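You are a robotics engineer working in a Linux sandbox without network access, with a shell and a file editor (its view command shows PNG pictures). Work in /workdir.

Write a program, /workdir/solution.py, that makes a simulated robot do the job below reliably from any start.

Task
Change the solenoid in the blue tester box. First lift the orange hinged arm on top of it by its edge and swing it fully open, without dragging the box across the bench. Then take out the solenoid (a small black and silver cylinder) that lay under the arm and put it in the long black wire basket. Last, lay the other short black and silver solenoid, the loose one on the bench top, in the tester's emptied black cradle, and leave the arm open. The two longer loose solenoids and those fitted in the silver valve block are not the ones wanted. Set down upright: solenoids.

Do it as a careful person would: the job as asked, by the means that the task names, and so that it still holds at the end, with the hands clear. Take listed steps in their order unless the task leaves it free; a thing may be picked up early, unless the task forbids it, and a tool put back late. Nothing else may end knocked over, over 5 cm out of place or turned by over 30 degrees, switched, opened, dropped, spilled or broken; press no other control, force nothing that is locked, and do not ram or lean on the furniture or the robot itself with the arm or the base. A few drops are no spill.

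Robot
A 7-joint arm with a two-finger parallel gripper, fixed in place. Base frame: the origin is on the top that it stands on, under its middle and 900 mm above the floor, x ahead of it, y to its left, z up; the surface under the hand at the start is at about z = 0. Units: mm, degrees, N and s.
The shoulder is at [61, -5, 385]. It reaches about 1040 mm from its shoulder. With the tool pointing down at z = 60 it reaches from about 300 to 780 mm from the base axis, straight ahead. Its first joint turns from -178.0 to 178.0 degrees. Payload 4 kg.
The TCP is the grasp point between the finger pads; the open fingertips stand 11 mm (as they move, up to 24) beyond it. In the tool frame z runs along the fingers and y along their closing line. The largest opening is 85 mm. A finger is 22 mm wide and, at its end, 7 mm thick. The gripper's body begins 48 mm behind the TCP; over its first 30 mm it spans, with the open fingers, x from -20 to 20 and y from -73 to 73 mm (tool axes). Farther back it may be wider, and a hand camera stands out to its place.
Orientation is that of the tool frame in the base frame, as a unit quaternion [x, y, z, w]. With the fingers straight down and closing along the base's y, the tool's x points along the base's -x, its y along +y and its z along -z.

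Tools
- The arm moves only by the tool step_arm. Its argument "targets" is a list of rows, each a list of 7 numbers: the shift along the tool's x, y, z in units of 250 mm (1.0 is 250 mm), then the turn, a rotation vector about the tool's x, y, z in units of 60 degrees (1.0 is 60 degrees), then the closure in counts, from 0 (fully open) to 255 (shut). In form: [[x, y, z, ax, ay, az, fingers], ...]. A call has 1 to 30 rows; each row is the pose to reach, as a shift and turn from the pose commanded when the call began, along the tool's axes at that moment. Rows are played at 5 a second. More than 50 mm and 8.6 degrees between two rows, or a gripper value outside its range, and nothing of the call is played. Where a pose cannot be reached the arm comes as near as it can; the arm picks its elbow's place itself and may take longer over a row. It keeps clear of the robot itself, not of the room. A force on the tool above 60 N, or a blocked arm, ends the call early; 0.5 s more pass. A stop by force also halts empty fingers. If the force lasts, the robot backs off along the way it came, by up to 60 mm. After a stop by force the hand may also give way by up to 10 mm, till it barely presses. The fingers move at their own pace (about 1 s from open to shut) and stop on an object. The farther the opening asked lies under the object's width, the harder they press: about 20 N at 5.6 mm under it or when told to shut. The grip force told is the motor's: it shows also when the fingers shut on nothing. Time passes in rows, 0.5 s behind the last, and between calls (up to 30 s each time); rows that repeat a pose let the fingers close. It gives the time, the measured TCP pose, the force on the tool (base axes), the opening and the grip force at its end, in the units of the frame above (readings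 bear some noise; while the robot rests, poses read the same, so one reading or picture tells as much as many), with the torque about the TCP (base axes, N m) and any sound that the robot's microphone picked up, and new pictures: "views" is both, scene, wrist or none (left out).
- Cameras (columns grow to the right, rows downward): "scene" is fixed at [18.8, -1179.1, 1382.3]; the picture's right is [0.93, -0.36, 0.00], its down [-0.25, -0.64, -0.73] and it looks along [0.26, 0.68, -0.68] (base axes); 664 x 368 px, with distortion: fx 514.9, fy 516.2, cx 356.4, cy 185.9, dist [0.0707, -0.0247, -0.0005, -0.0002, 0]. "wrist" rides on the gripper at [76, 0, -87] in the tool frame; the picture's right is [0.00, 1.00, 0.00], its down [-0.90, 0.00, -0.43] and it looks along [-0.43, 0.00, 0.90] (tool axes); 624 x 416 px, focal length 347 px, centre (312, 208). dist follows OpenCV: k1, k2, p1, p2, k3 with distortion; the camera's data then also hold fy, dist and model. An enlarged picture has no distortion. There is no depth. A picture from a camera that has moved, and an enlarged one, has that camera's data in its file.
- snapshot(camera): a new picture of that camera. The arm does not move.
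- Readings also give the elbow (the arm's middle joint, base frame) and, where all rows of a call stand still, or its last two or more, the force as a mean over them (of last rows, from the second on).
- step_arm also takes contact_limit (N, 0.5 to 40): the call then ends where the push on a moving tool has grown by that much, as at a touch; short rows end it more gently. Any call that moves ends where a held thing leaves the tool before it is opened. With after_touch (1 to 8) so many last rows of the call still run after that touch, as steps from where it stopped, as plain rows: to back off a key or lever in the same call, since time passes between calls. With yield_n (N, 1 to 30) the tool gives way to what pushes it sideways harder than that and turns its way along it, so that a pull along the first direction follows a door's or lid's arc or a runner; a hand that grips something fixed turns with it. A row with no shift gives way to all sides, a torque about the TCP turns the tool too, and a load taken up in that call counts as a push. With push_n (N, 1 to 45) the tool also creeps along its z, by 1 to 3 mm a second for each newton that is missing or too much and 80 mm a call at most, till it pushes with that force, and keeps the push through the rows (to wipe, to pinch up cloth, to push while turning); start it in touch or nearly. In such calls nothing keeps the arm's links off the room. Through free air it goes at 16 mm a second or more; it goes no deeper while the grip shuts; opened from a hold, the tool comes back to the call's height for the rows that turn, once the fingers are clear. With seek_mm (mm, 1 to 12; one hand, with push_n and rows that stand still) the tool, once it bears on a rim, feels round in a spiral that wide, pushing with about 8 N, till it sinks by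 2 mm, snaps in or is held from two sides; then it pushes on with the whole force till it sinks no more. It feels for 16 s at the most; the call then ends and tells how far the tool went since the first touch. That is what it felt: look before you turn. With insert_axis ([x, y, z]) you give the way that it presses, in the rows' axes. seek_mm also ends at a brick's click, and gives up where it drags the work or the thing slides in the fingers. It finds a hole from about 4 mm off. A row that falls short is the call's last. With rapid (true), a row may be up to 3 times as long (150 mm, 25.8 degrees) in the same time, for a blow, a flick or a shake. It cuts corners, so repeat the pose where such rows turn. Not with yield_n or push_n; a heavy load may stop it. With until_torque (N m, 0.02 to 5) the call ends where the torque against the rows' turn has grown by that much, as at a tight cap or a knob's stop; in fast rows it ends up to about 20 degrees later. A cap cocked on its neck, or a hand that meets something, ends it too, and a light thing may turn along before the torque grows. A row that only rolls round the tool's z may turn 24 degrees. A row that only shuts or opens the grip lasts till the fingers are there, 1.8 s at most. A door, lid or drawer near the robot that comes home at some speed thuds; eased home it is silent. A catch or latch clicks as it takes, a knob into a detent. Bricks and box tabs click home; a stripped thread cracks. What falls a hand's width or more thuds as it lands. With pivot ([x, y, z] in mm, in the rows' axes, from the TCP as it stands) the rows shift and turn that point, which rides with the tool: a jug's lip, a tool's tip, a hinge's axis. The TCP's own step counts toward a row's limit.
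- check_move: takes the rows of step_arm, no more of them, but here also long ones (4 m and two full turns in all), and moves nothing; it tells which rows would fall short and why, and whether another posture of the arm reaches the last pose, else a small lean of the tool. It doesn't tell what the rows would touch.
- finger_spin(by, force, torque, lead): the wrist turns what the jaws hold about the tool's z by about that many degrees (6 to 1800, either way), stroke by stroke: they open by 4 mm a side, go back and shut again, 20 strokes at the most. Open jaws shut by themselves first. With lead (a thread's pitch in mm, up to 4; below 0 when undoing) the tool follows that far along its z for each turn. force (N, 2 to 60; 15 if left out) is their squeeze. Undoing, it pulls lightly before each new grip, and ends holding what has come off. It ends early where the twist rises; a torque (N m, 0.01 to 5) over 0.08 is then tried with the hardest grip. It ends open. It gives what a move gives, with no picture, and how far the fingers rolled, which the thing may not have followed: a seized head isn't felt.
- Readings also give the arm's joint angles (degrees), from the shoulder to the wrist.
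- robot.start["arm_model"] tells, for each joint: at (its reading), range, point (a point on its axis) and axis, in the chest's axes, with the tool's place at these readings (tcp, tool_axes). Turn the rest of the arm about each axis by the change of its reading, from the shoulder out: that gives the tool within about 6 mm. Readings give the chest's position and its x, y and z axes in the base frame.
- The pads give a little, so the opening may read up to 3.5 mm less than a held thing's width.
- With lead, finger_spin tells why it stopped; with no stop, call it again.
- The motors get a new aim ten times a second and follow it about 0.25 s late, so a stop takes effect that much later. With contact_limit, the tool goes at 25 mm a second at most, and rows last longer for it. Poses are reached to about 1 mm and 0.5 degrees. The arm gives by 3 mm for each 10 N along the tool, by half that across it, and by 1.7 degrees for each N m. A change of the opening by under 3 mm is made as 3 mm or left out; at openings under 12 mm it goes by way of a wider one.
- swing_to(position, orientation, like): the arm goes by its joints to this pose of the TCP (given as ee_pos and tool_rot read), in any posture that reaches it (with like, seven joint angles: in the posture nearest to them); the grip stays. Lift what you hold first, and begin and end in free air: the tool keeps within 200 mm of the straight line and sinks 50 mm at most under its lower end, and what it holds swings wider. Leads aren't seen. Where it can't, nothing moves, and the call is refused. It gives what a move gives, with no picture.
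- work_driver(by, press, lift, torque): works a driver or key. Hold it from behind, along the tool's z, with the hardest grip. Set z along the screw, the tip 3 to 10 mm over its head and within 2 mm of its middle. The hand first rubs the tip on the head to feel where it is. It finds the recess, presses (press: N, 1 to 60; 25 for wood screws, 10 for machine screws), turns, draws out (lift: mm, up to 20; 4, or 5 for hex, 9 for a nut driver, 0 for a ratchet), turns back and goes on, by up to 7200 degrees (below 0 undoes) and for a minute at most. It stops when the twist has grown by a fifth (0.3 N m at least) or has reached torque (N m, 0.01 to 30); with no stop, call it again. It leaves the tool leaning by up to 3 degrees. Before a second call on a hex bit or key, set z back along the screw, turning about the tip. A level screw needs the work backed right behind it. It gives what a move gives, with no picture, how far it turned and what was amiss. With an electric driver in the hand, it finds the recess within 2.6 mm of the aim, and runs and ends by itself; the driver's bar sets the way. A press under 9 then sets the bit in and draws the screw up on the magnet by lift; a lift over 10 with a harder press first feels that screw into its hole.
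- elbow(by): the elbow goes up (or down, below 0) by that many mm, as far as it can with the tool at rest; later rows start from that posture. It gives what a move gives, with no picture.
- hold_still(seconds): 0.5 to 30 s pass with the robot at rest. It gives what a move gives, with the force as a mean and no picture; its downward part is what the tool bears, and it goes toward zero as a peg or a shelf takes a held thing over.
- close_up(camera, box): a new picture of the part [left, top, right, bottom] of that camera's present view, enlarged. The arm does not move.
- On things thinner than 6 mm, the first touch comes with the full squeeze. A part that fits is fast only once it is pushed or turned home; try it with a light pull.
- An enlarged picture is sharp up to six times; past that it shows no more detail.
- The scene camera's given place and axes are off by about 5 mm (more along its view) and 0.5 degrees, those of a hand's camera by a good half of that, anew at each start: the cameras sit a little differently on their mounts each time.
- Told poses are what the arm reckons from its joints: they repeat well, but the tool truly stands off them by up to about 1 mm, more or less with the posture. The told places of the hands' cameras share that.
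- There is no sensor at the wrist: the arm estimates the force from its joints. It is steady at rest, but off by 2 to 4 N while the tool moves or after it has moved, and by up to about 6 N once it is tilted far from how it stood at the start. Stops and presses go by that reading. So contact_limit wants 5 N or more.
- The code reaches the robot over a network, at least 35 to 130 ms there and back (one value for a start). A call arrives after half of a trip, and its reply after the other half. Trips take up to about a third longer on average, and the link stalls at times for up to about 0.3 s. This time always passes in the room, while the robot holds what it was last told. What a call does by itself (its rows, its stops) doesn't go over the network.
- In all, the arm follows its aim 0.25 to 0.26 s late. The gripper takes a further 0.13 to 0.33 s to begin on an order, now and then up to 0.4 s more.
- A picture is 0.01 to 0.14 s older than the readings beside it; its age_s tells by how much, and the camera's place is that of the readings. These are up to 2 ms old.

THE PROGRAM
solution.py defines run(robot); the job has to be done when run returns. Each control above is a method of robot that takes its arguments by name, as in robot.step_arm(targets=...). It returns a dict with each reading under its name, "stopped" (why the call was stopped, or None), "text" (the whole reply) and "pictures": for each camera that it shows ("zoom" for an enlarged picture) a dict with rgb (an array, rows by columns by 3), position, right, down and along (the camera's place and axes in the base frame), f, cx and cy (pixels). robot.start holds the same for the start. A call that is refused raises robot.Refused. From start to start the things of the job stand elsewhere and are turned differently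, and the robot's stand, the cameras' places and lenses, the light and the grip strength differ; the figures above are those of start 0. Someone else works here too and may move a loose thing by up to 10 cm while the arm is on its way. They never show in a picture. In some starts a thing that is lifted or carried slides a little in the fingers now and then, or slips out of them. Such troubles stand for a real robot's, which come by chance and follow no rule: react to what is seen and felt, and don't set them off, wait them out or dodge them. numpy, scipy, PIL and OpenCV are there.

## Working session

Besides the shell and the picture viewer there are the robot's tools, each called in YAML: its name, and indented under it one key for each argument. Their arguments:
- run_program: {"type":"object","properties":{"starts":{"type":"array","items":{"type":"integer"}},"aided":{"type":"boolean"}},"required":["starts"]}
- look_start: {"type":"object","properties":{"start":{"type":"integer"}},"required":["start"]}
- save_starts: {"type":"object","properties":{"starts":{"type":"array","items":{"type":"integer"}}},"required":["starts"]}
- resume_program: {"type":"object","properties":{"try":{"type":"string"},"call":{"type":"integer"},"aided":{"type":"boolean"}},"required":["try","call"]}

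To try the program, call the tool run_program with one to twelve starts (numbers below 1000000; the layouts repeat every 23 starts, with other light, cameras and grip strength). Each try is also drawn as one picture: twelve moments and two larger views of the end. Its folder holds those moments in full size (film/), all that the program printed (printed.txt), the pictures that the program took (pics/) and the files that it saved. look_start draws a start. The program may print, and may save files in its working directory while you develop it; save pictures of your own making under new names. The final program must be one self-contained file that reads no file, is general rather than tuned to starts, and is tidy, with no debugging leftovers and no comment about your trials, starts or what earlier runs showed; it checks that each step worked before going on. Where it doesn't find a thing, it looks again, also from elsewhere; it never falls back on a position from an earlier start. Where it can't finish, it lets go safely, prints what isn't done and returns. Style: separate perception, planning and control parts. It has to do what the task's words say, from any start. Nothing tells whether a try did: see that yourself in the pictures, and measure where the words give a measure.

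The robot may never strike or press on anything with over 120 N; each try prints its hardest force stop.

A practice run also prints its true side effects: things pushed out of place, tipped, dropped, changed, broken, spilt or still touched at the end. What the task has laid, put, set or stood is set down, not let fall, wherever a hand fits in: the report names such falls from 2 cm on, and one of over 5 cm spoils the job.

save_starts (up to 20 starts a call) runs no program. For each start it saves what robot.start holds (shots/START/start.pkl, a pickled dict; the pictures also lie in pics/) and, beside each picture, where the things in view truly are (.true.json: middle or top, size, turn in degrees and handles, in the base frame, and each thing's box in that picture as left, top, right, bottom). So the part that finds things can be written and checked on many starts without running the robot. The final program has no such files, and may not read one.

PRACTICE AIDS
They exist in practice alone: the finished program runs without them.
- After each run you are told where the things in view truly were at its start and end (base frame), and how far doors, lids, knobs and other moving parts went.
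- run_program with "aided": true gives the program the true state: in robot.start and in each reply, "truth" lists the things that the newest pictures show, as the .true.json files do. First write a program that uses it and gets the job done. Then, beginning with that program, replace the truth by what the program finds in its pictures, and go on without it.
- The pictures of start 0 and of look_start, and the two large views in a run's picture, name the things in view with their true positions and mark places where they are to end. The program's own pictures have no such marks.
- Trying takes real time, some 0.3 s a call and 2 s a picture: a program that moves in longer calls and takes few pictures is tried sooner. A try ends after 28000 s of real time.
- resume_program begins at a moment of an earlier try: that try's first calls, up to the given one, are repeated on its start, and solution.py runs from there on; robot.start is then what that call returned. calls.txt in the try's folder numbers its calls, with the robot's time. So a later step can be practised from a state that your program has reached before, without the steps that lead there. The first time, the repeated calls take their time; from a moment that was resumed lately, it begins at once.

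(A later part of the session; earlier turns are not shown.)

```bash
cd /workdir/dev; wc -l p*.py; cat p6_control.py; cat roll30.py
```

```text
   225 p0_head.py
   120 p1_view.py
   168 p2_tester.py
    98 p3_basket.py
   313 p4_sol.py
   524 p5_plan.py
   187 p6_control.py
   455 p7_job.py
  2090 total
# ======================================================================================
# Control
# ======================================================================================

class Setback(Exception):
    """A step did not work, and may be tried again."""


class Dropped(Setback):
    """The held solenoid has left the fingers."""


class Blocked(Setback):
    """The hand met something on its way."""


class FellShort(Setback):
    """The arm did not get to a pose, with nothing in its way."""


class Failure(Exception):
    """The job cannot be finished."""


class Arm:
    """Moves the robot and takes its pictures."""
    ROWS_PER_CALL, TOUCH = 20, 7.0

    def __init__(self, robot):
        self.robot, self.reading = robot, robot.start
        self.kinematics = Kinematics(robot.start)
        self.first_tool = self.tool
        self.first_views = {camera: View(robot.start["pictures"][camera]) for camera in ("scene", "wrist")}
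        self.mount = self.tool.inverse() * self.first_views["wrist"].camera
        self.camera_error = np.zeros(6)
        self.closure, self.held_width = 0, None

    @property
    def tool(self):
        return Pose(np.array(self.reading["ee_pos"], float), Rotation.from_quat(self.reading["tool_rot"]).as_matrix())

    @property
    def opening(self):
        return self.reading["grip_width"]

    # ---- moves ----

    def play(self, poses, **options):
        """One call of rows, given as poses in the base frame. Returns why it stopped, if it did."""
        here = self.tool
        rows = [[*(here.to_local(pose.p) / 250).tolist(),
                 *(Rotation.from_matrix(here.R.T @ pose.R).as_rotvec(degrees=True) / 60).tolist(), self.closure]
                for pose in poses + poses[-1:]]
        try:
            self.reading = self.robot.step_arm(targets=rows, views="none", **options)
        except self.robot.Refused as refusal:
            raise FellShort(f"a move was refused ({refusal})") from refusal
        if self.reading["stopped"]: DEBUG('stop', self.reading["stopped"][:60], self.tool.p, self.reading["force"])
        self.check_hold()
        return self.reading["stopped"]

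    def check_hold(self):
        if self.held_width is not None and ("left the tool" in (self.reading["stopped"] or "")
                                            or self.opening < self.held_width - 5):
            self.held_width = None
            raise Dropped("the solenoid slipped out of the fingers")

    def is_at(self, pose, mm, degrees):
        return is_near(self.tool, pose, mm, degrees)

    def move(self, waypoints, mm=35.0):
        """Through the waypoints to the last of them, `mm` a row; gently while something is held."""
        poses = in_steps(self.tool, waypoints, *((mm, 7.5) if self.held_width is None else (min(mm, 16.0), 5.0)))
        for first in range(0, len(poses), self.ROWS_PER_CALL):
            part = poses[first:first + self.ROWS_PER_CALL]
            stopped = self.play(part)
            if not stopped and not self.is_at(part[-1], 6, 3) and self.is_at(part[-1], 30, 10):
                DEBUG('lag', self.tool.p, part[-1].p, self.reading["joint angles"], self.reading["force"])
                stopped = self.play(in_steps(self.tool, part[-1:], 10, 3))
            if stopped:
                raise Blocked("the hand met something")
            if not self.is_at(part[-1], 9, 4):
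                DEBUG('short', self.tool.p, part[-1].p, self.reading["joint angles"], self.reading["force"])
                raise FellShort("the arm could not get there")

    def feel(self, waypoints, limit=TOUCH):
        """Slowly through the waypoints, stopping at a touch. Returns the way left to the last of them."""
        poses = in_steps(self.tool, waypoints, 5.0, 3.0)
        for first in range(0, len(poses), self.ROWS_PER_CALL):
            if self.play(poses[first:first + self.ROWS_PER_CALL], contact_limit=limit):
                break
        return float(np.linalg.norm(self.tool.p - waypoints[-1].p))

    def settle(self, goal):
        """Take out what a long move has left of its error."""
        if not self.is_at(goal, 1.0, 0.5):
            self.move([goal])

    def swing_directly(self, goal):
        joints = self.kinematics.joints(goal)
        if joints is None:
            raise FellShort("a pose is out of reach")
        try:
            self.reading = self.robot.swing_to(position=goal.p.tolist(), like=joints.tolist(),
                                               orientation=Rotation.from_matrix(goal.R).as_quat().tolist())
        except self.robot.Refused as refusal:
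            raise FellShort(f"a swing was refused ({refusal})") from refusal
        self.check_hold()
        if self.reading["stopped"]:
            raise Blocked("the hand met something")

    def swing(self, goal):
        """By the joints into the planning posture, in free air; by way of a high pose if no way leads there at once."""
        bearing = self.kinematics.bearing(self.tool.p)
        for by_way_of in ([], *([self.kinematics.home(bearing + aside)] for aside in (0, 30, -30))):
            with contextlib.suppress(FellShort):
                for pose in (*by_way_of, goal):
                    self.swing_directly(pose)
                return
            DEBUG('swing refused')
        raise FellShort("the arm found no way into its working posture")

    def unwind(self):
        """Back into the planning posture; high and close to the base, where the hand has room to swing out."""
        self.rise(TRAVEL_HEIGHT)
        home = self.kinematics.home(self.kinematics.bearing(self.tool.p))
        with contextlib.suppress(FellShort):
            self.move([Pose(home.p, self.tool.R)])
        self.swing(home)

    def travel(self, goal):
        """To a pose, by way of the travel height unless it is close by."""
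        if self.is_at(goal, 1.0, 0.5):
            return
        if self.is_at(goal.at_height(self.tool.p[2]), 25, 20):
            self.move([goal])
        else:
            if self.reading["joint angles"][5] < 0:
                self.unwind()
            try:
                self.move(self.kinematics.route(self.tool, goal))
            except FellShort:
                self.unwind()
                self.move(self.kinematics.route(self.tool, goal))
        self.settle(goal)

    def rise(self, z, mm=25.0):
        self.move([self.kinematics.raised(self.tool, z)], mm)

    # ---- fingers ----

    def set_opening(self, opening):
        self.held_width, self.closure = None, Hand.counts(opening)
        for _ in range(3):
            if abs(self.opening - opening) > 2.5:
                self.play([self.tool] * 3)

    def grip(self, width):
        """Close on something of this width, and check that it is there."""
        self.closure = Hand.counts(width - 10)
        self.play([self.tool] * 7)
        DEBUG('grip', self.opening, self.reading["grasp_force"])
        if not width - 4 < self.opening < width + 2.5:
            raise Setback(f"the fingers closed to {self.opening:.0f} mm instead of {width:.0f}")
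        self.held_width = self.opening

    # ---- pictures ----

    def as_view(self, camera, picture):
        if camera == "scene":
            return View(picture)
        return View(picture, self.camera_error, [self.tool.to_world(corners(box)) for box in Hand.fingers(self.opening)])

    def look(self, camera):
        return self.as_view(camera, self.robot.snapshot(camera=camera)["pictures"][camera])

    def close_up(self, camera, point, radius):
        """An enlarged view that shows `radius` mm round a point."""
        view = self.first_views[camera]
        if camera == "wrist":
            point = self.first_tool.to_world(self.tool.to_local(point))
        half = np.clip(radius * view.pixels_per_mm(point) / view.size[1], 1 / 12, 1 / 2) * view.size
        middle = np.clip(view.project(point), half, view.size - half)
        box = np.round([*(middle - half), *(middle + half)]).astype(int).tolist()
        return self.as_view(camera, self.robot.close_up(camera=camera, box=box)["pictures"]["zoom"])



_g0=Workplace.plan_grasp_for_basket; _first=[1]
def _g(self,kind,pose):
    grasp=_g0(self,kind,pose)
    if _first:
        _first.pop(); side=1 if (pose.R[:,0]@self.tester.R[:,0])<0 else -1; lean=grasp.set_down.lean
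        held=grasp.grip.held(side,lean-30 if lean>3 else lean+30); return replace(grasp,tool=pose*held.inverse(),held=held)
    return grasp
Workplace.plan_grasp_for_basket=_g
_job0=_run
def _run(robot):
    job=Job(robot); job.steps=job.steps[:2]; job.run()
```

```bash
cd /workdir/dev; cat p5_plan.py
```

```text
# ======================================================================================
# Planning
# ======================================================================================

TRAVEL_HEIGHT = 250.0


class Kinematics:
    """The arm in its elbow-up posture, with the upper arm untwisted."""
    LIMITS = np.array([172, 122, 170, 143, 170, 114, 171])
    STRETCH_MARGIN, LEAST_WRIST_BEND = 5.0, 10.0

    def __init__(self, start):
        model = start["arm_model"]
        chest = Pose(np.array(start["chest position"]), np.array(start["chest axes"]).T)
        joints = chest.to_world(model["point"] + [model["tcp"]])
        self.shoulder = np.append(joints[0, :2], joints[1, 2])
        self.upper, self.fore, self.hand = (np.linalg.norm(joints[k + 2] - joints[k]) for k in (1, 3, 5))
        self.stretch = self.upper + self.fore - self.STRETCH_MARGIN

    def bearing(self, point):
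        return azimuth(point - self.shoulder)

    def radius(self, point):
        return np.linalg.norm((point - self.shoulder)[:2])

    def polar(self, bearing, radius, z):
        return self.shoulder * [1, 1, 0] + heading(bearing) * radius + UP * z

    def joints(self, tool):
        """Joint angles for a tool pose; None if it is out of reach or close to a limit."""
        wrist = tool.p - self.hand * tool.R[:, 2] - self.shoulder
        distance = np.linalg.norm(wrist)
        if not abs(self.upper - self.fore) < distance <= self.stretch:
            return None
        elbow = np.arccos((distance ** 2 - self.upper ** 2 - self.fore ** 2) / (2 * self.upper * self.fore))
        lift = np.arccos(wrist[2] / distance) - np.arctan2(self.fore * np.sin(elbow), self.upper + self.fore * np.cos(elbow))
        rest = (turn(UP, azimuth(wrist)) @ turn(Y, np.degrees(lift + elbow))).T @ tool.R @ np.diag([-1, -1, 1])
        angles = np.array([azimuth(wrist), np.degrees(lift), 0, np.degrees(elbow), -azimuth(rest[:, 2]),
                           np.degrees(np.arccos(np.clip(rest[2, 2], -1, 1))), -azimuth([-rest[2, 0], rest[2, 1]])])
        return angles if (np.abs(angles) <= self.LIMITS).all() and angles[5] >= self.LEAST_WRIST_BEND else None

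    def reaches(self, *tools):
        return all(self.joints(tool) is not None for tool in tools)

    def spin(self, tool):
        """The tool's turn about its own z, from where its x points away from the shoulder."""
        return self.to_polar(tool)[5]

    def to_polar(self, tool):
        """A pose as [bearing, radius, z] of the wrist, the lean (2) and the spin; none of them wraps in use."""
        wrist = tool.p - self.hand * tool.R[:, 2]
        local = turn(UP, -self.bearing(wrist)) @ tool.R
        lean = unit(np.cross(-UP, local[:, 2])) * np.degrees(np.arccos(np.clip(-local[2, 2], -1, 1)))
        spin = azimuth(Rotation.from_rotvec(-lean, degrees=True).apply(local[:, 0]))
        return np.array([self.bearing(wrist), self.radius(wrist), wrist[2], lean[0], lean[1], spin])

    def from_polar(self, values):
        bearing, radius, z, lean_x, lean_y, spin = values
        R = turn(UP, bearing) @ Rotation.from_rotvec([lean_x, lean_y, 0], degrees=True).as_matrix() @ pointing_down(spin)
        return Pose(self.polar(bearing, radius, z) + self.hand * R[:, 2], R)

    def raised(self, tool, z):
        """The tool brought up to this height, drawn towards the shoulder as far as the arm's reach asks."""
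        tool = tool.at_height(max(z, tool.p[2]))
        wrist = tool.p - self.hand * tool.R[:, 2] - self.shoulder
        excess = np.linalg.norm(wrist[:2]) - np.sqrt(max((self.stretch - 1) ** 2 - wrist[2] ** 2, 0))
        return tool.moved(-max(excess, 0) * heading(azimuth(wrist)))

    def home(self, bearing):
        return Pose(self.polar(bearing, 380, 400), pointing_down(bearing))

    def route(self, start, goal):
        """Poses from start to goal that go round the base at travel height and keep the wrist within its turn."""
        first, last = (self.to_polar(self.raised(tool, TRAVEL_HEIGHT)) for tool in (start, goal))
        return [self.from_polar(values) for values in np.linspace(first, last, 13)] + [goal]


def in_steps(start, waypoints, mm, degrees):
    """Evenly paced poses through the waypoints, at most `mm` and `degrees` apart, slower at both ends."""
    poses = [start, *waypoints]
    lengths = [max(np.linalg.norm(b.p - a.p) / mm, angle_between(a.R, b.R) / degrees, 1e-6) for a, b in zip(poses, poses[1:])]
    marks = np.concatenate([[0], np.cumsum(lengths)])
    count = int(np.ceil(marks[-1]))
    pace = np.ones(count) if count < 4 else np.concatenate([[0.5], np.ones(count - 1), [0.5]])
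    steps = []
    for mark in np.cumsum(pace) / pace.sum() * marks[-1]:
        k = min(np.searchsorted(marks, mark), len(lengths))
        a, b, share = poses[k - 1], poses[k], (mark - marks[k - 1]) / lengths[k - 1]
        swing = Rotation.from_rotvec(Rotation.from_matrix(a.R.T @ b.R).as_rotvec() * share).as_matrix()
        steps.append(Pose(a.p + (b.p - a.p) * share, a.R @ swing))
    return steps


@dataclass(frozen=True)
class Fork:
    """The fingers as a loose fork round the orange arm's free edge, beside its knob."""
    skew: float
    OPENING, BESIDE_KNOB, BITE = 40.0, 30.0, 12.0

    def at(self, angle, depth=BITE, gap=0.0):
        """The tool in the tester's frame, with the edge `depth` inside the fork and `gap` off the lower finger."""
        lean = turn(X, np.interp(angle, (40, Tester.ARM_OPEN), (30, -5))) @ pointing_down(0)
        edge = Tester.arm_points([self.BESIDE_KNOB, Tester.ARM_LENGTH, -Tester.ARM_HALF_THICKNESS], angle)
        R = lean @ turn(Y, -self.skew)
        return Pose(edge + lean[:, 2] * depth - R[:, 2] * Hand.fingertip(self.OPENING) - R[:, 1] * (self.OPENING / 2 - gap), R)

    def path(self, angle):
        """From before the edge at this angle, onto it, and round to just short of the arm's stop."""
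        sweep = [self.at(each) for each in np.linspace(angle, Tester.ARM_OPEN - 3, 27)]
        return [self.at(angle, -25, 3), self.at(angle, self.BITE - 1, 3), *sweep]


@dataclass(frozen=True)
class Grip:
    """A way to hold a solenoid."""
    centre: float         # along the solenoid, midway between the pads
    width: float
    hold: float           # from the TCP out to the solenoid's axis
    across: bool = False  # whether the fingers close across its axis, not along it
    play: float = 14.0    # how much wider than that they open

    @staticmethod
    def by_ends(kind, depth):
        """The hand can lean far to either side, and so roll the solenoid upright. The fingers reach `depth` past its axis."""
        return Grip(kind.middle[0], kind.length, Hand.fingertip(kind.length) - depth)

    @staticmethod
    def by_shoulders(kind):
        """By the can's two faces, above the nozzle: less firm, but the solenoid hangs out beyond the fingertips."""
        width = kind.FRONT - kind.back
        return Grip(kind.FRONT - width / 2, width, Hand.fingertip(width) + kind.NOZZLE_RADIUS + 1)

    @staticmethod
    def by_block(kind):
        """An upright solenoid hangs out farther still like this."""
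        return Grip(0.0, kind.BLOCK_LENGTH, Hand.fingertip(kind.BLOCK_LENGTH) + kind.RADIUS + 1)

    @staticmethod
    def by_can(kind, depth, play=14.0):
        """For a solenoid with an end that the fingers cannot get at."""
        return Grip(-18.5, 2 * kind.RADIUS, Hand.fingertip(2 * kind.RADIUS) - depth, True, play)

    @staticmethod
    def by_nozzle(kind):
        """For a solenoid that stands on its back."""
        return Grip(kind.FRONT + 3, 2 * kind.NOZZLE_RADIUS, Hand.fingertip(2 * kind.NOZZLE_RADIUS), True, 18.0)

    @property
    def opening(self):
        return self.width + self.play

    def held(self, side, lean):
        """The solenoid's pose in the tool frame, with the hand leaning about its axis; `side` says which way round."""
        R = turn(UP, 90 * self.across) @ turn(Y, lean) @ np.column_stack([side * Y, side * X, -UP])
        return Pose(UP * self.hold - R[:, 0] * self.centre, R)

    def tools(self, pose, side, rows):
        """Origins and axes of the tool on a lying solenoid, for rows of [twist about the vertical, tip towards
        the nozzle, lean about the axis, offset along the pads]. A finger on the nozzle's side keeps its depth."""
        level, square = pose.turned(X, -roll_of(pose)), self.held(side, 0).inverse()
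        pivot = X * (self.centre + (0 if self.across else self.width / 2))
        swings = Rotation.from_euler("ZYX", rows[:, :3] * [1, -1, 1], degrees=True).as_matrix()
        arms = square.p - pivot + rows[:, 3:] * (X if self.across else Y)
        return level.to_world(pivot + np.einsum("nij,nj->ni", swings, arms)), level.R @ swings @ square.R

    def misfit(self, row):
        """A cost for pads that do not close squarely on the solenoid."""
        return 4 * np.abs(row[0]) + (0.2 if self.across else 2.5) * np.abs(row[1]) + 3 * np.abs(row[3])

    def held_after(self, pose, side, row):
        """The solenoid's pose in the tool frame once the pads have squared it up."""
        p, R = self.tools(pose, side, np.array([row * [0, self.across, 1, 1]]))
        return Pose(p[0], R[0]).inverse() * pose


@dataclass(frozen=True)
class SetDown:
    """A way into the basket: waypoints from above the rim down, and the gap left under the solenoid."""
    path: list
    gap: float
    pitch: float
    lean: float

    def moved(self, shift):
        return replace(self, path=[pose.moved(shift) for pose in self.path])


@dataclass(frozen=True)
class Grasp:
    grip: Grip
    tool: Pose
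    held: Pose
    set_down: SetDown = None

    def following(self, planned, seen):
        """Carried over to a slightly different pose of the solenoid, keeping the hand's lean."""
        swing = turn(UP, Rotation.from_matrix(seen.R @ planned.R.T).as_rotvec(degrees=True)[2])
        centre = X * self.grip.centre
        return replace(self, tool=Pose(seen.to_world(centre) + swing @ (self.tool.p - planned.to_world(centre)),
                                       swing @ self.tool.R))


def lift_over_rim(positions, orientations, boxes, margin):
    """How far each tool pose (in the basket's frame) has to rise for these boxes to pass down clear of the walls."""
    rings = [rectangle_outline(Basket.HALF_LENGTH + out, Basket.HALF_WIDTH + out, Basket.RIM, 6)
             for out in (-1 - margin, Basket.WIRE + margin)]
    hooks = lattice((-162, 162), (-40, -33, 33, 40), [Basket.RIM])
    rim = np.vstack(rings + [hooks])
    rim = rim[np.abs(rim[:, 0] - positions[:, 0].mean()) < 140 + np.ptp(positions[:, 0]) / 2]
    starts = ((rim - positions[:, None]) @ orientations).astype(np.float32)
    upward = np.where(np.abs(orientations[:, None, 2]) < 1e-4, 1e-4, orientations[:, None, 2]).astype(np.float32)
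    lift = np.full(len(positions), -np.inf)
    for low, high in np.asarray(boxes, np.float32):
        one, other = (low - starts) / upward, (high - starts) / upward
        near, far = np.minimum(one, other), np.maximum(one, other)
        enter = np.maximum(np.maximum(near[..., 0], near[..., 1]), near[..., 2])
        leave = np.minimum(np.minimum(far[..., 0], far[..., 1]), far[..., 2])
        lift = np.maximum(lift, np.where(enter < leave, -enter, -np.inf).max(1, initial=-np.inf))
    return lift


class Workplace:
    """What is known of the tester and the basket, and the poses planned from that."""
    MOST_LEAN, ROOM_BEHIND = 50.0, 270.0

    def __init__(self, arm):
        self.arm, self.tester, self.basket = arm, None, None

    def near_end_first(self, basket):
        """The basket's pose with its x running away from the robot or to the robot's right."""
        return basket if basket.R[:, 0] @ heading(self.arm.bearing(basket.p) - 45) > 0 else basket.turned(UP, 180)

    # ---- where things lie ----

    def in_basket(self, points):
        if self.basket is None:
            return False
        return (np.abs(self.basket.to_local(points)[..., :2]) < (Basket.HALF_LENGTH, Basket.HALF_WIDTH)).all(-1)

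    def over_tester(self, points, half_size=(Tester.HALF_LENGTH, Tester.HALF_DEPTH)):
        return (np.abs(self.tester.to_local(points)[..., :2]) < half_size).all(-1)

    def resting(self, points):
        """The points at the height of the axis of a solenoid that lies there."""
        on_base = self.over_tester(points, (Tester.BASE_HALF_LENGTH, Tester.BASE_HALF_DEPTH))
        floor = np.select([on_base, self.over_tester(points), self.in_basket(points)],
                          [Tester.CRADLE_FLOOR, Tester.TOP, Basket.FLOOR])
        return points * [1, 1, 0] + UP * (floor[..., None] + Solenoid.RADIUS)

    def in_cradle(self, kind, pose):
        x, y, z = self.tester.to_local(pose.to_world(kind.middle))
        return (abs(x) < Tester.RAIL_HALF_LENGTH - kind.length / 2 + 2 and abs(y) < 6
                and abs(z - Tester.CRADLE_FLOOR - kind.RADIUS) < 4 and abs(wrap(pose.yaw - self.tester.yaw, 180)) < 12)

    # ---- poses to look from ----

    def survey_poses(self):
        """High views that between them cover the bench round the robot."""
        return [Pose(self.arm.polar(bearing, 430, 400), pointing_down(bearing)).turned(Y, 20) for bearing in (0, -45, -90, 45, 90)]

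    def overview(self, point):
        """A high pose that has this place well inside the hand camera's picture."""
        bearing = self.arm.bearing(point)
        return self.arm.raised(Pose(point * [1, 1, 0] + heading(bearing) * 30, pointing_down(bearing)), 360)

    def calibration_poses(self, point):
        """Three views of a place, turned and raised enough to tell the camera's errors from the place's own."""
        bearing = self.arm.bearing(point)
        return [Pose(point + UP * height - heading(bearing + spin) * back, pointing_down(bearing + spin))
                for spin, height, back in ((80, 110, 40), (0, 220, 20), (-80, 110, 40))]

    def view_of_basket(self, basket, mount):
        """A reachable pose with the camera as nearly over the basket's middle as may be, and all of it in view."""
        rim = basket.to_world(rectangle_outline(Basket.HALF_LENGTH, Basket.HALF_WIDTH, Basket.RIM, 90))
        for place in sorted(lattice(range(0, -301, -20), range(0, -121, -20), (410, 440, 470)),
                            key=lambda place: np.hypot(place[0], 3 * place[1]) + place[2]):
            eye = basket.to_world(place)
            ahead = unit(rim.mean(0) - eye)
            for swivel, dip in itertools.product((0, 25, 50), (9, 3)):
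                right = turn(UP, -swivel) @ basket.R[:, 0]
                right = unit(right - ahead * (right @ ahead))
                camera = Pose(eye, np.column_stack([right, np.cross(ahead, right), ahead])).turned(X, -dip)
                seen = camera.to_local(rim)
                if (np.abs(seen[:, :2] / seen[:, 2:]) < Hand.FIELD_OF_VIEW).all() and self.arm.reaches(camera * mount.inverse()):
                    return camera * mount.inverse()
        return None

    def view_of(self, point, mount):
< truncated lines 290-291 >
...in_basket(point):
            return self.view_of_basket(self.basket, mount)
        for tool in self.views_round_tester(point):
            if self.arm.reaches(tool):
                return tool
        bearing, radius = self.arm.bearing(point), self.arm.radius(point)
        tool = Pose(self.arm.polar(bearing, max(radius - 30, 275), TRAVEL_HEIGHT), pointing_down(bearing))
        return self.off_the_wall(self.arm.raised(tool.turned(Y, np.clip((radius - 650) / 8, 0, 30)), TRAVEL_HEIGHT))

    def views_round_tester(self, point):
        """For a place on or close by the tester: poses from which neither its open arm nor its sides are in the way."""
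        half_size = np.array([Tester.HALF_LENGTH, Tester.HALF_DEPTH])
        if self.over_tester(point):
            yield Pose(self.tester.p + UP * TRAVEL_HEIGHT, pointing_down(self.tester.yaw - 90))
        elif self.over_tester(point, half_size + 45):
            local = self.tester.to_local(point)[:2]
            outwards = self.tester.yaw + azimuth(local - np.clip(local, -half_size, half_size))
            for aside in (0, 35, -35):
                yield Pose(np.append(point[:2], TRAVEL_HEIGHT), pointing_down(outwards + aside))

    def side_views(self, pose):
        """Poses at travel height that show a solenoid from either side."""
        offset = 0.35 * (TRAVEL_HEIGHT - pose.p[2])
        for side in (90, -90):
            tools = (Pose(pose.at_height(TRAVEL_HEIGHT).p + heading(yaw) * offset, pointing_down(yaw))
                     for yaw in pose.yaw + side + np.array([0, 25, -25]))
            yield from itertools.islice((tool for tool in tools if self.arm.reaches(tool) and not self.too_far_back(tool)), 1)

    def search_views(self, point, mount):
        """Where to look for a solenoid that went missing at this point: (pose, middle of the area, its radius)."""
        areas = [(point, 150)] + [(thing.p, radius) for thing, radius in ((self.tester, 150), (self.basket, 150))
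                                  if np.linalg.norm((thing.p - point)[:2]) < 350]
        views = [(self.view_of(middle, mount), middle, radius) for middle, radius in areas]
        views.append((self.off_the_wall(self.overview(point)), point, 290))
        return [view for view in views if view[0] is not None and self.arm.reaches(view[0])]

    # ---- room for the hand ----

    def too_far_back(self, tool):
        """How far the hand goes beyond the room that it may use behind the tester, which is plugged into a wall there."""
        return max(self.tester.to_local(tool.to_world(hand_points(round(Hand.WIDEST))))[:, 1].max() - self.ROOM_BEHIND, 0)

    def off_the_wall(self, tool):
        return tool.moved(-self.too_far_back(tool) * self.tester.R[:, 1])

    def hand_is_clear(self, tool, opening):
        points = tool.to_world(hand_points(round(opening)))
        if points[:, 2].min() < (Basket.FLOOR if self.in_basket(tool.p) else 0) + 1:
            return False
        if not self.in_basket(tool.p) and self.too_far_back(tool):
            return False
        x, y, z = self.tester.to_local(points).T
        behind_arm = (y - Tester.HINGE[1]) - (z - Tester.HINGE[2]) * np.tan(np.radians(Tester.ARM_OPEN - 90))
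        if ((np.abs(x) < 57) & (behind_arm > -10) & (behind_arm < 30) & (z < Tester.HINGE[2] + Tester.ARM_LENGTH + 4)).any():
            return False
        if any(((np.abs(x) > x0) & (np.abs(x) < x1) & (y > y0) & (y < y1) & (z < top)).any()
               for (x0, x1), (y0, y1), top in Tester.KEEP_OUT):
            return False
        if self.basket is None or np.linalg.norm((tool.p - self.basket.p)[:2]) > 330:
            return True
        local = self.basket.inverse() * tool
        return lift_over_rim(local.p[None], local.R[None], Hand.boxes(opening), 1.0)[0] <= 0

    def above(self, tool):
        """Where the hand waits before it goes down to this pose."""
        return self.arm.raised(tool, Basket.RIM + 55) if self.in_basket(tool.p) else tool.moved(UP * 50)

    def admits(self, tool, grip):
        return (self.arm.reaches(tool, self.above(tool))
                and all(self.hand_is_clear(tool, opening) for opening in (grip.opening, grip.width)))

    # ---- opening the tester ----

    def plan_opening(self, angle):
        """The fork's path from this opening angle on; None if the robot cannot reach all of it."""
        paths = ([self.tester * pose for pose in Fork(skew).path(angle)] for skew in (22, 11, 0))
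        return next((path for path in paths if self.arm.reaches(*path)), None)

    # ---- into the cradle ----

    def cradle_poses(self, held):
        """Tool poses that lay a solenoid held like this in the cradle: (cost, tool), cheapest first.
        One that is held end on is set on its back's rim, half way over."""
        end, pitch, roll = lattice((0, 180), (0, -45), range(-180, 180, 5)).T
        axes = self.tester.R @ Rotation.from_euler("ZYX", np.column_stack([end, pitch, roll]), degrees=True).as_matrix()
        lean = np.degrees(np.arccos(np.clip(-axes[:, 2] @ held.R[2], -1, 1)))
        costs = 4 * np.abs(roll) + 10 * np.abs(pitch) + 0.3 * lean + 3 * np.maximum(lean - 35, 0) + end / 36
        heights = heading(np.abs(pitch))[:, :2] @ (Solenoid.RADIUS, NEW.length / 2)
        for index in np.argsort(costs):
            for gap in (0.5, 3.0, 6.0) if lean[index] <= self.MOST_LEAN else ():
                middle = self.tester.to_world(UP * (Tester.CRADLE_FLOOR + heights[index] + gap))
                yield costs[index], Pose(middle - axes[index] @ NEW.middle, axes[index]) * held.inverse()

    def plan_laying(self, grip, held):
        """(cost, tool) of the best way into the cradle; the tool is None if there is none."""
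        return next((option for option in self.cradle_poses(held) if self.admits(option[1], grip)), (np.inf, None))

    def grasps(self, kind, pose):
        """Ways to take a solenoid as it lies: (cost, grasp)."""
        free_lean = 35 if self.over_tester(pose.p) else 20  # off the tester, things unseen may stand close by
        leans, can_leans, can_tips = range(-50, 51, 5), range(-25, 26, 5), (0, -10, 10, -25, 25, -40, 40)
        for (extra, grip, *angles), side in itertools.product((
                (0, Grip.by_ends(kind, 9), [0], [0], leans),
                (8, Grip.by_ends(kind, 7), [0], [0], leans),
                (16, Grip.by_ends(kind, 5), range(-12, 13, 6), range(-10, 16, 5), leans),
                (110, Grip.by_shoulders(kind), range(-12, 13, 6), range(0, 16, 5), leans),
                (150, Grip.by_can(kind, 5), (0, -10, 10), can_tips, can_leans),
                (150, Grip.by_can(kind, 5, play=28), (-22, 22, -35, 35), can_tips, can_leans),
                (260, Grip.by_can(kind, 2), (0, -10, 10), can_tips, can_leans)), (1, -1)):
            rows = lattice(*angles, [0])
            for row, tool in zip(rows, map(Pose, *grip.tools(pose, side, rows))):
                slant = np.degrees(np.arccos(np.clip(-tool.R[2, 2], -1, 1)))
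                yield (extra + grip.misfit(row) + 0.3 * slant + 5 * max(slant - free_lean, 0)
                       + 0.2 * max(abs(self.arm.spin(tool)) - 120, 0)), Grasp(grip, tool, grip.held_after(pose, side, row))

    def grasps_on_end(self, kind, pose):
        """Ways to take a standing solenoid; best with the fingers to either side of its block."""
        grip = Grip.by_nozzle(kind)
        for spin, slant in lattice(range(-180, 180, 15), range(-20, 21, 10)):
            R = pointing_down(azimuth(pose.R[:, 2]) + spin) @ turn(Y, slant)
            tool = Pose(pose.to_world(X * (grip.centre + 0.2 * abs(slant))) - R[:, 2] * grip.hold, R)
            yield 2 * abs(slant) + abs(wrap(spin, 180)), Grasp(grip, tool, tool.inverse() * pose)

    def grasps_in_basket(self, kind, pose):
        """The hand only just fits into the basket, so here each way to take a solenoid is searched for."""
        roll = roll_of(pose)
        ways = [(0, Grip.by_ends(kind, 3), (-14, -8, -40, -6), (14, 22, 40, 6)),
                (40, Grip.by_shoulders(kind), (-16, -1, -40, -6), (16, 22, 40, 6)),
                (80, Grip.by_can(kind, 3, play=36), (-45, -40, -40, -6), (45, 40, 40, 8))]
        if abs(roll) < 70:
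            ways.append((100, Grip.by_block(kind), (-12, -1, max(roll - 42, -40), -5), (12, 14, min(roll + 42, 40), 5)))
        for (extra, grip, lowest, highest), side in itertools.product(ways, (1, -1)):

            def score(rows):
                p, R = grip.tools(self.basket.inverse() * pose, side, rows)
                excess = np.maximum.reduce([self.lowest_in_basket(grip, p, R, Hand.boxes(grip.opening), 1.5) - p[:, 2],
                                            self.overreach(p, R), (lowest - rows).max(1), (rows - highest).max(1)])
                return -grip.misfit(rows.T) - 60 * np.maximum(excess, 0)

            for start in (-15, 15):
                row, value = evolve(score, (0, 5, start, 0), np.subtract(highest, lowest) / 4, 14, 120)
                if value > -grip.misfit(row) - 30:
                    tool = Pose(*(values[0] for values in grip.tools(pose, side, row[None])))
                    yield extra - value, Grasp(grip, tool, grip.held_after(pose, side, row))

    def plan_grasp_for_cradle(self, kind, pose, missed):
        """The grasp from which the solenoid can be laid in the cradle most nearly upright, unlike any that missed."""
        grasps = self.grasps_on_end if stands_on_end(pose) else self.grasps_in_basket if self.in_basket(pose.p) else self.grasps
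        options = [(cost + 120 * sum(is_near(grasp.tool, tool, 15, 25) for tool in missed), grasp)
                   for cost, grasp in grasps(kind, pose)]
        best, best_cost = None, np.inf
        for cost, grasp in sorted(options, key=lambda option: option[0]):
            if cost >= best_cost:
                break
            if cost + next(self.cradle_poses(grasp.held), [np.inf])[0] < best_cost and self.admits(grasp.tool, grasp.grip):
                cost += self.plan_laying(grasp.grip, grasp.held)[0]
                if cost < best_cost:
                    best, best_cost = grasp, cost
        DEBUG('grasp', best_cost, best and best.grip.width, best and self.arm.to_polar(best.tool)[3:])
        return best

    # ---- into the basket ----

    def lowest_in_basket(self, grip, positions, orientations, boxes, margin):
        """For tool poses in the basket's frame: the lowest height with the fingers off the floor and the boxes off the walls."""
        pads = np.vstack([corners(box) for width in (grip.width, grip.opening) for box in Hand.fingers(width)[[0, 1, 4, 5]]])
        return np.maximum(Basket.FLOOR + 1.5 - (orientations[:, 2] @ pads.T).min(1),
                          positions[:, 2] + lift_over_rim(positions, orientations, boxes, margin))

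    def overreach(self, positions, orientations):
        """For tool poses in the basket's frame: how far the arm's stretch or the wrist's turn would be exceeded."""
        wrists = positions - self.arm.hand * orientations[:, :, 2] - self.basket.to_local(self.arm.shoulder)
        spins = wrap(azimuth(orientations[:, :, 0].T) - azimuth(wrists.T))
        return np.maximum(np.linalg.norm(wrists, axis=1) - self.arm.stretch + 1, (np.abs(spins) - 164) / 5)

    def plan_set_down(self, kind, grip, held, any_roll=False):
        """The hand is about as wide as the basket and the arm near full stretch: search place, turn and lean
        for the least fall. With any_roll the grasp is still to be chosen, and will make up for the lean."""
        entry_shift, entry_height, half_way = -20 * X, Basket.RIM + 35, 80.0
        axis = held.to_world([[kind.back, 0, 0], [kind.FRONT, 0, 0]])
        body = np.array([axis.min(0) - [13, 0, 12], axis.max(0) + [13, 0, 12]])
        boxes = np.vstack([Hand.boxes(grip.opening), [body]])

        def judge(rows):
            R = Rotation.from_euler("ZYX", rows[:, 2:], degrees=True).as_matrix() @ pointing_down(-90)
            p = np.column_stack([rows[:, :2], np.zeros(len(rows))]) - R[:, :, 2] * grip.hold
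            rise, solenoid_up = R[:, 2], R[:, 2] @ held.R
            resting = Basket.FLOOR - (rise @ axis.T).min(1) + kind.RADIUS * np.sqrt(1 - solenoid_up[:, 0] ** 2)
            p[:, 2] = np.maximum(resting, self.lowest_in_basket(grip, p, R, boxes, 3.0))
            gap, pitch = p[:, 2] - resting, np.abs(rows[:, 3])
            roll = 0 if any_roll else np.abs(np.degrees(np.arctan2(solenoid_up[:, 1], solenoid_up[:, 2])))
            entry = p + entry_shift + UP * (entry_height - resting - gap + grip.hold)[:, None]
            overreach = np.max([self.overreach(place, R) for place in (p, p + UP * half_way, entry)], 0)
            cost = (gap * (1 + pitch / 15) + 0.35 * pitch + 0.08 * np.abs(rows[:, 4]) + 0.05 * np.abs(rows[:, 2])
                    + 0.3 * roll + 2 * np.maximum(roll - 3, 0) + 5 * np.maximum(overreach, 0)
                    + 10 * np.maximum(np.abs(rows[:, 1]) - 28, 0))
            return cost, gap, p, R, entry

        random, best_row, best_cost = np.random.default_rng(0), None, np.inf
        for middle in ([-80, -10, 0, -3, 2], [-75, 10, 0, -12, 14]):
            spread = np.array([20, 10, 6, 8, 8])
            for _ in range(12):
                rows = middle + spread * random.standard_normal((160, 5))
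                costs = judge(rows)[0]
                elite = rows[np.argsort(costs)[:16]]
                middle, spread = elite.mean(0), 0.4 * spread + 0.75 * elite.std(0)
                if costs.min() < best_cost:
                    best_row, best_cost = elite[0], costs.min()
        _, gap, p, R, entry = (values[0] for values in judge(best_row[None]))
        path = [self.basket * Pose(place, R) for place in (entry, p + UP * half_way, p)]
        DEBUG('set-down', grip.width, best_row, gap, best_cost)
        return SetDown(path, gap, abs(best_row[3]), best_row[4]) if self.arm.reaches(*path) else None

    def plan_grasp_for_basket(self, kind, pose):
        """The firmest grasp of an upright solenoid in the cradle that leaves no more than a short fall in the basket.
        The camera faces away from the open arm."""
        side = 1 if (pose.R[:, 0] @ self.tester.R[:, 0]) < 0 else -1
        for grip, longest_fall in ((Grip.by_ends(kind, 8), 4.5), (Grip.by_ends(kind, 5), 5.5), (Grip.by_block(kind), 35)):
            plan = self.plan_set_down(kind, grip, grip.held(side, 0), any_roll=True)
            if plan is not None and plan.gap + plan.pitch / 3 <= longest_fall:
                held = grip.held(side, plan.lean)
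                return Grasp(grip, pose * held.inverse(), held, plan)
        return None


@functools.lru_cache(maxsize=None)
def hand_points(opening):
    """Points that fill the hand, closely on the fingers."""
    boxes = Hand.boxes(opening)
    steps = np.where(boxes[:, 1, 2] > 0, 4.0, 14.0)
    return np.vstack([lattice(*[np.linspace(low, high, int((high - low) / step) + 2) for low, high in box.T])
                      for box, step in zip(boxes, steps)])
```

```bash
cd /workdir/dev; cat p7_job.py
```

```text
# ======================================================================================
# The job
# ======================================================================================

class Finder:
    """Takes the cameras to where things can be seen, and keeps the workplace up to date."""

    def __init__(self, arm, place):
        self.arm, self.place = arm, place

    def wide_views(self):
        """The fixed camera's view, then both cameras' from a row of high poses."""
        yield self.arm.look("scene")
        for pose in self.place.survey_poses():
            self.arm.travel(pose)
            yield self.arm.look("wrist")
            yield self.arm.look("scene")

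    # ---- the tester ----

    def measure_tester(self):
        plate_middle = Tester.arm_points([0, Tester.ARM_LENGTH / 2, Tester.ARM_HALF_THICKNESS], 0)
        for view in self.wide_views():
            rough = find_tester(view)
            if rough is None:
                continue
            self.arm.swing(self.place.overview(rough.to_world(plate_middle)))
            rough = find_tester(self.arm.look("wrist")) or rough
            point, pictures = rough.to_world(plate_middle), []
            for pose in self.place.calibration_poses(point):
                self.arm.move([pose])
                pictures.append(self.arm.close_up("wrist", point, 70).picture)
            tester, error, misfit = calibrate_on_tester(pictures, rough)
            DEBUG('tester', tester.p[:2], tester.yaw, error, misfit)
            if misfit < 0.6:
                self.place.tester, self.arm.camera_error = tester, error
                return
        raise Failure("the tester was not found")

    def views_of_tester(self):
        for pose in (self.place.view_of(self.place.tester.p, self.arm.mount), self.place.overview(self.place.tester.p)):
            self.arm.travel(pose)
            yield self.arm.look("wrist")

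    def opening_angle(self):
        """Of the orange arm, seen from above. The tester is followed if it has been shifted."""
        for view in self.views_of_tester():
            tester = refit_tester(view, self.place.tester, half_hidden=True) or self.place.tester
            angle, overlap = arm_angle(view, tester)
            DEBUG('arm', angle, overlap)
            if overlap > 0.55:
                self.place.tester = tester
                return angle
        raise Failure("the tester's orange arm is no longer to be seen")

    def angle_from_beside(self):
        """Of the orange arm, with the hand close to its edge."""
        angle, overlap = arm_angle(self.arm.look("wrist"), self.place.tester)
        DEBUG('arm beside', angle, overlap)
        if overlap < 0.6:
            raise Setback("the orange arm is no longer where it was")
        return angle

    def follow_cradle(self):
        """Take up any shift of the open tester, seen from where the hand is or, if that hides it, from above."""
        for view in itertools.chain([self.arm.look("wrist")], self.views_of_tester()):
            tester = refit_tester(view, self.place.tester)
            if tester is not None:
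                self.place.tester = tester
                return
        raise Failure("the tester's cradle is no longer to be seen")

    # ---- the basket ----

    def measure_basket(self):
        known, near = [self.place.basket] if self.place.basket else [], self.place.tester.p
        for guess in itertools.chain(known, (guess for view in self.wide_views() for guess in guess_baskets(view, near))):
            for _ in range(2):
                pose = self.place.view_of_basket(self.place.near_end_first(guess), self.arm.mount)
                if pose is None:
                    break
                self.arm.travel(pose)
                view = self.arm.look("wrist")
                basket = next(filter(None, (fit_basket(view, each) for each in [guess] + guess_baskets(view, guess.p))), None)
                if basket is None:
                    break
                if np.linalg.norm(basket.p - guess.p) < 50:
                    self.place.basket = self.place.near_end_first(basket)
                    return
                guess = basket
        raise Failure("the wire basket was not found")

    def basket_is_in_place(self):
        """From just above the basket: is it where it was measured? Takes up what error there is."""
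        seen = refit_basket(self.arm.look("wrist"), self.place.basket, self.arm.tool.p)
        self.place.basket = seen or self.place.basket
        return seen is not None

    # ---- the solenoids ----

    def matcher_at(self, point, radius):
        return SolenoidMatcher(self.arm.close_up("wrist", point, radius), point)

    def search(self, camera, kind, point, radius):
        """A likely sighting within `radius` of a point, from where the camera stands; None if there is none."""
        view = self.arm.close_up(camera, self.place.resting(point), radius + 38)
        seen = search_solenoid(view, kind, self.place.resting(disc(point, radius, 3)))
        DEBUG('fit', camera, kind.name[:3], radius, seen.pose.p, seen.pose.yaw, pitch_of(seen.pose), roll_of(seen.pose), seen.score)
        if seen.score < Sighting.LIKELY:
            return None
        if self.place.in_basket(seen.pose.p):
            return seen if kind is OLD else None
        return seen if stands_on_end(seen.pose) or not seen.is_the_other_kind() else None

    def best_places(self, camera, kind, points, radius):
        """Where close-ups round these points show something like this solenoid, best first."""
        found = []
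        for seen in filter(None, (self.search(camera, kind, point, radius) for point in points)):
            found.append(seen)
            if seen.score > Sighting.SURE + 3:
                break
        return [seen.pose.p for seen in best_of(found, 2)]

    def likely_places(self, kind, hint):
        """Places worth a close look: first at and round the hint, if there is one, then all over the bench."""
        if hint is not None:
            yield hint
            for pose, middle, radius in self.place.search_views(hint, self.arm.mount):
                self.arm.travel(pose)
                changes = small_changes(self.arm.look("scene"), self.arm.first_views["scene"], hint)
                yield from self.best_places("scene", kind, changes, 24)
                view = self.arm.look("wrist")
                tiles = [tile for tile in disc(middle, radius, 70) if shows_black(view, self.place.resting(disc(tile, 60, 3)))]
                yield from self.best_places("wrist", kind, tiles, 50)
        for view in self.wide_views():
            yield from self.best_places("wrist" if view.hand else "scene", kind, small_things(view), 24)

    def inspect(self, kind, point):
        """A sighting near a point, from above and, if it may be rolled and can be seen so, from both sides; or None."""
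        above = self.place.view_of(point, self.arm.mount)
        if above is None or not self.place.arm.reaches(above):
            return None
        self.arm.travel(above)
        seen = self.search("wrist", kind, point, 35)
        if seen is None or seen.plainly_upright or stands_on_end(seen.pose) or self.place.in_basket(seen.pose.p):
            return seen
        matchers = []
        for pose in self.place.side_views(seen.pose):
            self.arm.travel(pose)
            matchers.append(self.matcher_at(seen.pose.to_world(kind.middle), 50))
        if matchers:
            seen = seen.triangulated(matchers)
            DEBUG('sides', len(matchers), seen.pose.p, seen.pose.yaw, pitch_of(seen.pose), roll_of(seen.pose), seen.score)
        return seen if seen.score > Sighting.LIKELY else None

    def is_beyond_doubt(self, seen):
        """The basket's mesh lowers every score, so less is asked there."""
        if self.place.in_basket(seen.pose.p):
            return seen.upright or seen.score > Sighting.SURE
        return seen.score > Sighting.SURE + 3

    def locate(self, kind, hint):
        """The first sighting that is beyond doubt or, when all has been searched, the best of the others."""
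        doubtful = []
        for point in self.likely_places(kind, hint):
            if all(np.linalg.norm((point - seen.pose.p)[:2]) > 15 for seen in doubtful):
                seen = self.inspect(kind, point)
                if seen is not None and self.is_beyond_doubt(seen):
                    return seen
                doubtful += filter(None, [seen])
        if not doubtful:
            raise Failure(f"the {kind.name} was not found")
        return best_of(doubtful, 1)[0]

    def confirm(self, seen):
        """The sighting made more exact by a look from just above, if the solenoid is still there."""
        matcher = self.matcher_at(seen.pose.to_world(seen.kind.middle), 45)
        now = replace(seen, matchers=(matcher,)).refined(0.9).refined(0.4)
        DEBUG('confirm', now.pose.p, now.pose.yaw, pitch_of(now.pose), roll_of(now.pose), now.score)
        if now.score < Sighting.LIKELY - 4 or not is_near(now.pose, seen.pose, 8, 25):
            raise Setback(f"the {seen.kind.name} is no longer where it was")
        now = replace(now, matchers=(*seen.matchers, matcher)).refined(0.6).refined(0.4)
        DEBUG('  joint', now.pose.p, now.pose.yaw, pitch_of(now.pose), roll_of(now.pose), now.score)
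        return now.settled_on(self.place.resting(now.pose.to_world(seen.kind.middle))[2] - Solenoid.RADIUS)

    def in_hand(self, kind, grasp):
        """The solenoid's pose in the tool frame: the grasp's own unless the hand camera shows that it has slid."""
        expected = self.arm.tool * grasp.held
        seen = Sighting(kind, expected, 0.0, (self.matcher_at(expected.to_world(kind.middle), 40),))
        seen = seen.refined(0.9, (1, 2.5, 3, 3, 5, 8)).refined(0.4)
        DEBUG('in hand', expected.to_local(seen.pose.p), Rotation.from_matrix(expected.R.T @ seen.pose.R).as_rotvec(degrees=True), seen.score)
        if grasp.grip != Grip.by_block(kind):  # the block, which tells the roll, is in sight
            rolled = seen.roll_fitted()
            DEBUG('   rolled', angle_between(rolled.pose.R, expected.R), rolled.score)
            seen = rolled if rolled.score > seen.score + 3 else seen
        slid = seen.slid_from(expected)
        DEBUG('   slid', expected.to_local(slid.p))
        if seen.score < Sighting.SURE or is_near(slid, expected, 2.5, 9):
            return grasp.held
        return self.arm.tool.inverse() * slid


class Job:
    ATTEMPTS = 16

    def __init__(self, robot):
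        self.arm = Arm(robot)
        self.place = Workplace(self.arm.kinematics)
        self.finder = Finder(self.arm, self.place)
        self.last_seen = {OLD: None, NEW: None}
        self.taken, self.grasp, self.missed, self.fallen = None, None, [], False
        self.basket_in_doubt, self.basket_surveys = True, 0
        self.shortcomings = []
        self.steps = [("open the orange arm", self.open_tester),
                      ("put the old solenoid in the basket", self.remove_old),
                      ("lay the new solenoid in the cradle", self.fit_new),
                      ("leave the orange arm open", self.open_tester)]

    def run(self):
        try:
            while self.steps:
                self.persist(self.steps[0][1])
                self.steps.pop(0)
        except Failure as failure:
            print(f"Stopped, because {failure}.")
        finally:
            self.withdraw()
        left = self.shortcomings + [name for name, _ in self.steps]
        print(f"Not done: {'; '.join(left)}." if left else
              "Done: the old solenoid is in the basket, the new one in the cradle, and the orange arm is open.")

    def persist(self, step):
        """Repeat a step, which looks and then acts, until its look finds the work done."""
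        trouble = "a step had no effect"
        for _ in range(self.ATTEMPTS):
            try:
                self.put_back()
                if step():
                    return
            except (Setback, *FIT_ERRORS) as setback:
                trouble = str(setback)
                print(f"Trying again: {trouble}.")
                DEBUG('SETBACK', trouble)
        raise Failure(trouble)

    # ---- the steps: each returns True once it sees that its work is done ----

    def open_tester(self):
        if self.place.tester is None:
            self.finder.measure_tester()
        angle = self.finder.opening_angle()
        if angle > Tester.ARM_OPEN - 8:
            return True
        angle = angle if angle > 10 else 0.0
        path = self.place.plan_opening(angle)
        if path is None:
            raise Failure("the orange arm is out of reach")
        self.arm.set_opening(Fork.OPENING)
        self.arm.travel(path[0].moved(UP * 40))
        try:
            closer = self.finder.angle_from_beside()
            if closer > Tester.ARM_OPEN - 6:
                return True
            if abs(closer - angle) > 10:
                raise Setback("the orange arm is no longer at the angle it had")
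            self.arm.move(path[:1], 20)
            if self.arm.feel(path[1:2]) > 4:
                self.arm.move(path[:1], 10)
                raise Blocked("the fingers did not get round the orange arm's edge")
            self.arm.move(path[2:], 5.5)
        finally:
            self.arm.rise(self.arm.tool.p[2] + 70)
            self.arm.set_opening(Hand.WIDEST)
        return False

    def remove_old(self):
        if self.basket_in_doubt:
            self.finder.measure_basket()
            self.basket_in_doubt, self.basket_surveys = False, self.basket_surveys + 1
        try:
            seen = self.look_for(OLD)
        except Failure:
            if self.last_seen[OLD] is None or not self.place.in_basket(self.last_seen[OLD]):
                raise
            self.shortcomings.append("check the old solenoid (it went into the basket, but is not to be seen there)")
            return True
        if seen.upright and self.place.in_cradle(OLD, seen.pose):
            grasp = self.place.plan_grasp_for_basket(OLD, seen.pose)
            if grasp is None:
                raise Failure("the basket is out of reach")
            self.pick(seen, grasp)
            self.set_in_basket(OLD)
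            return False
        if self.place.in_basket(seen.pose.p):
            if seen.upright:
                if self.fallen:
                    print("The old solenoid fell into the basket; it lies upright there.")
                return True
            if len(self.missed) > 1 or self.place.plan_grasp_for_cradle(OLD, seen.pose, self.missed) is None:
                self.shortcomings.append("turn the old solenoid upright (it lies in the basket where the hand cannot take it)")
                return True
        self.bring_to_cradle(seen)
        return False

    def fit_new(self):
        seen = self.look_for(NEW)
        if not (seen.upright and self.place.in_cradle(NEW, seen.pose)):
            self.bring_to_cradle(seen)
        elif self.fallen:  # it has dropped or toppled into its place: set it down properly
            self.take(seen)
            self.put_back()
        else:
            return True
        return False

    # ---- handling a solenoid ----

    def look_for(self, kind):
        self.arm.rise(TRAVEL_HEIGHT)
        self.arm.set_opening(Hand.WIDEST)
        hint = self.last_seen[kind]
        seen = self.finder.locate(kind, self.place.tester.p if hint is None and kind is OLD else hint)
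        self.last_seen[kind] = seen.pose.p
        return seen

    @contextlib.contextmanager
    def carrying(self):
        """Note where the solenoid leaves the hand, and whether it is let go or slips."""
        self.fallen = False
        try:
            yield
        except Dropped:
            self.fallen = True
            raise
        finally:
            if self.arm.held_width is None:
                self.last_seen[self.taken] = (self.arm.tool * self.grasp.held).p

    def pick(self, seen, grasp):
        """Take hold and lift, after a last look from just above unless the basket's mesh is in the way of that."""
        self.grasp = grasp
        self.arm.set_opening(grasp.grip.opening)
        try:
            self.approach(self.place.above(grasp.tool))
            if not self.place.in_basket(seen.pose.p):
                self.grasp = grasp.following(seen.pose, self.finder.confirm(seen).pose)
            self.arm.move([self.place.above(self.grasp.tool)], 20)
            if self.arm.feel([self.grasp.tool]) > 3:
                raise Blocked(f"the fingers met something beside the {seen.kind.name}")
            self.arm.grip(grasp.grip.width)
        except Setback:
            self.missed.append(self.grasp.tool)
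            self.let_go()
            raise
        self.taken, self.missed = seen.kind, []
        with self.carrying():
            self.arm.move([self.place.above(self.grasp.tool)], 12)

    def approach(self, goal):
        """Apart from the tester and the basket, what stands on the bench is unknown, so there the hand feels its way down."""
        if not (self.place.over_tester(goal.p) or self.place.in_basket(goal.p)):
            self.arm.travel(self.arm.kinematics.raised(goal, TRAVEL_HEIGHT))
            if self.arm.feel([goal], 2 * Arm.TOUCH) > 4:
                raise Blocked("the hand met something on its way down")
        self.arm.travel(goal)

    def let_go(self):
        self.arm.set_opening(self.grasp.grip.opening)
        self.arm.move([self.place.above(self.arm.tool)], 15)

    def take(self, seen):
        grasp = self.place.plan_grasp_for_cradle(seen.kind, seen.pose, self.missed)
        if grasp is None:
            raise Failure(f"the {seen.kind.name} lies where the hand cannot take it")
        self.pick(seen, grasp)

    def bring_to_cradle(self, seen):
        """Lay the solenoid in the cradle, as nearly upright as one hold allows."""
        kind = seen.kind
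        self.take(seen)
        with self.carrying():
            self.arm.travel(self.laying_pose().moved(UP * 90))
            self.finder.follow_cradle()
            self.grasp = replace(self.grasp, held=self.finder.in_hand(kind, self.grasp))
            tool = self.laying_pose()
            self.arm.travel(self.place.above(tool))
            self.arm.move([tool.moved(UP * 22)], 20)
            short = self.arm.feel([tool.moved(-UP)])
            DEBUG('cradle short', short, roll_of(tool * self.grasp.held), self.arm.reading["force"])
            if short > (8 if abs(roll_of(tool * self.grasp.held)) < 50 else 15):
                self.arm.move([self.place.above(tool)], 15)
                raise Blocked(f"the {kind.name} met something above the cradle")
            self.arm.set_opening(self.grasp.grip.opening)
        self.fallen = abs(pitch_of(tool * self.grasp.held)) > 20
        self.let_go()

    def laying_pose(self):
        tool = self.place.plan_laying(self.grasp.grip, self.grasp.held)[1]
        if tool is None:
            raise Setback("there is no way into the cradle with this hold")
        return tool

    def set_in_basket(self, kind):
        with self.carrying():
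            for offset in (0, 2.5, -2.5):
                plan = self.go_over_basket(kind).moved(self.place.basket.R[:, 1] * offset)
                try:
                    self.arm.move(plan.path[:1], 15)
                    short = self.arm.feel(plan.path[1:])
                    DEBUG('basket short', short, plan.gap, self.arm.reading["force"])
                    if short < 3 or plan.gap + short < 15:
                        self.arm.set_opening(self.grasp.grip.opening)
                        return
                finally:
                    self.arm.move([self.arm.tool] + [pose for pose in plan.path[1::-1] if pose.p[2] > self.arm.tool.p[2]], 15)
        raise Blocked("the hand found no way down into the basket")

    def go_over_basket(self, kind):
        """Bring the held solenoid just above the rim; returns the way down, fitted to what is seen there."""
        for _ in range(3):
            grasp, planned_for = self.grasp, self.place.basket
            self.arm.travel(grasp.set_down.path[0])
            if not self.finder.basket_is_in_place() and self.basket_surveys < 3:
                self.basket_in_doubt = True
                raise Setback("the basket is no longer where it was")
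            held, shift = self.finder.in_hand(kind, grasp), self.place.basket.p - planned_for.p
            if held is grasp.held and np.linalg.norm(shift) < 4:
                self.grasp = replace(grasp, set_down=grasp.set_down.moved(shift))
                return self.grasp.set_down
            plan = self.place.plan_set_down(kind, grasp.grip, held)
            if plan is None or abs(roll_of(plan.path[-1] * held)) > 9 or plan.gap > grasp.set_down.gap + 6:
                raise Setback(f"the {kind.name} cannot be set down upright with this hold")
            self.grasp = replace(grasp, held=held, set_down=plan)
        raise Setback("the basket or the hold looks different each time")

    # ---- leaving things safe ----

    def put_back(self):
        """Set a solenoid that is still held down where it was taken."""
        if self.arm.held_width is not None:
            with self.carrying():
                self.arm.travel(self.place.above(self.grasp.tool))
                self.arm.feel([self.grasp.tool])
                self.arm.set_opening(self.grasp.grip.opening)
            self.let_go()

    def withdraw(self):
        with contextlib.suppress(Setback):
            self.put_back()
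        with contextlib.suppress(Setback):
            self.arm.rise(TRAVEL_HEIGHT + 50)


def run(robot):
    Job(robot).run()
```

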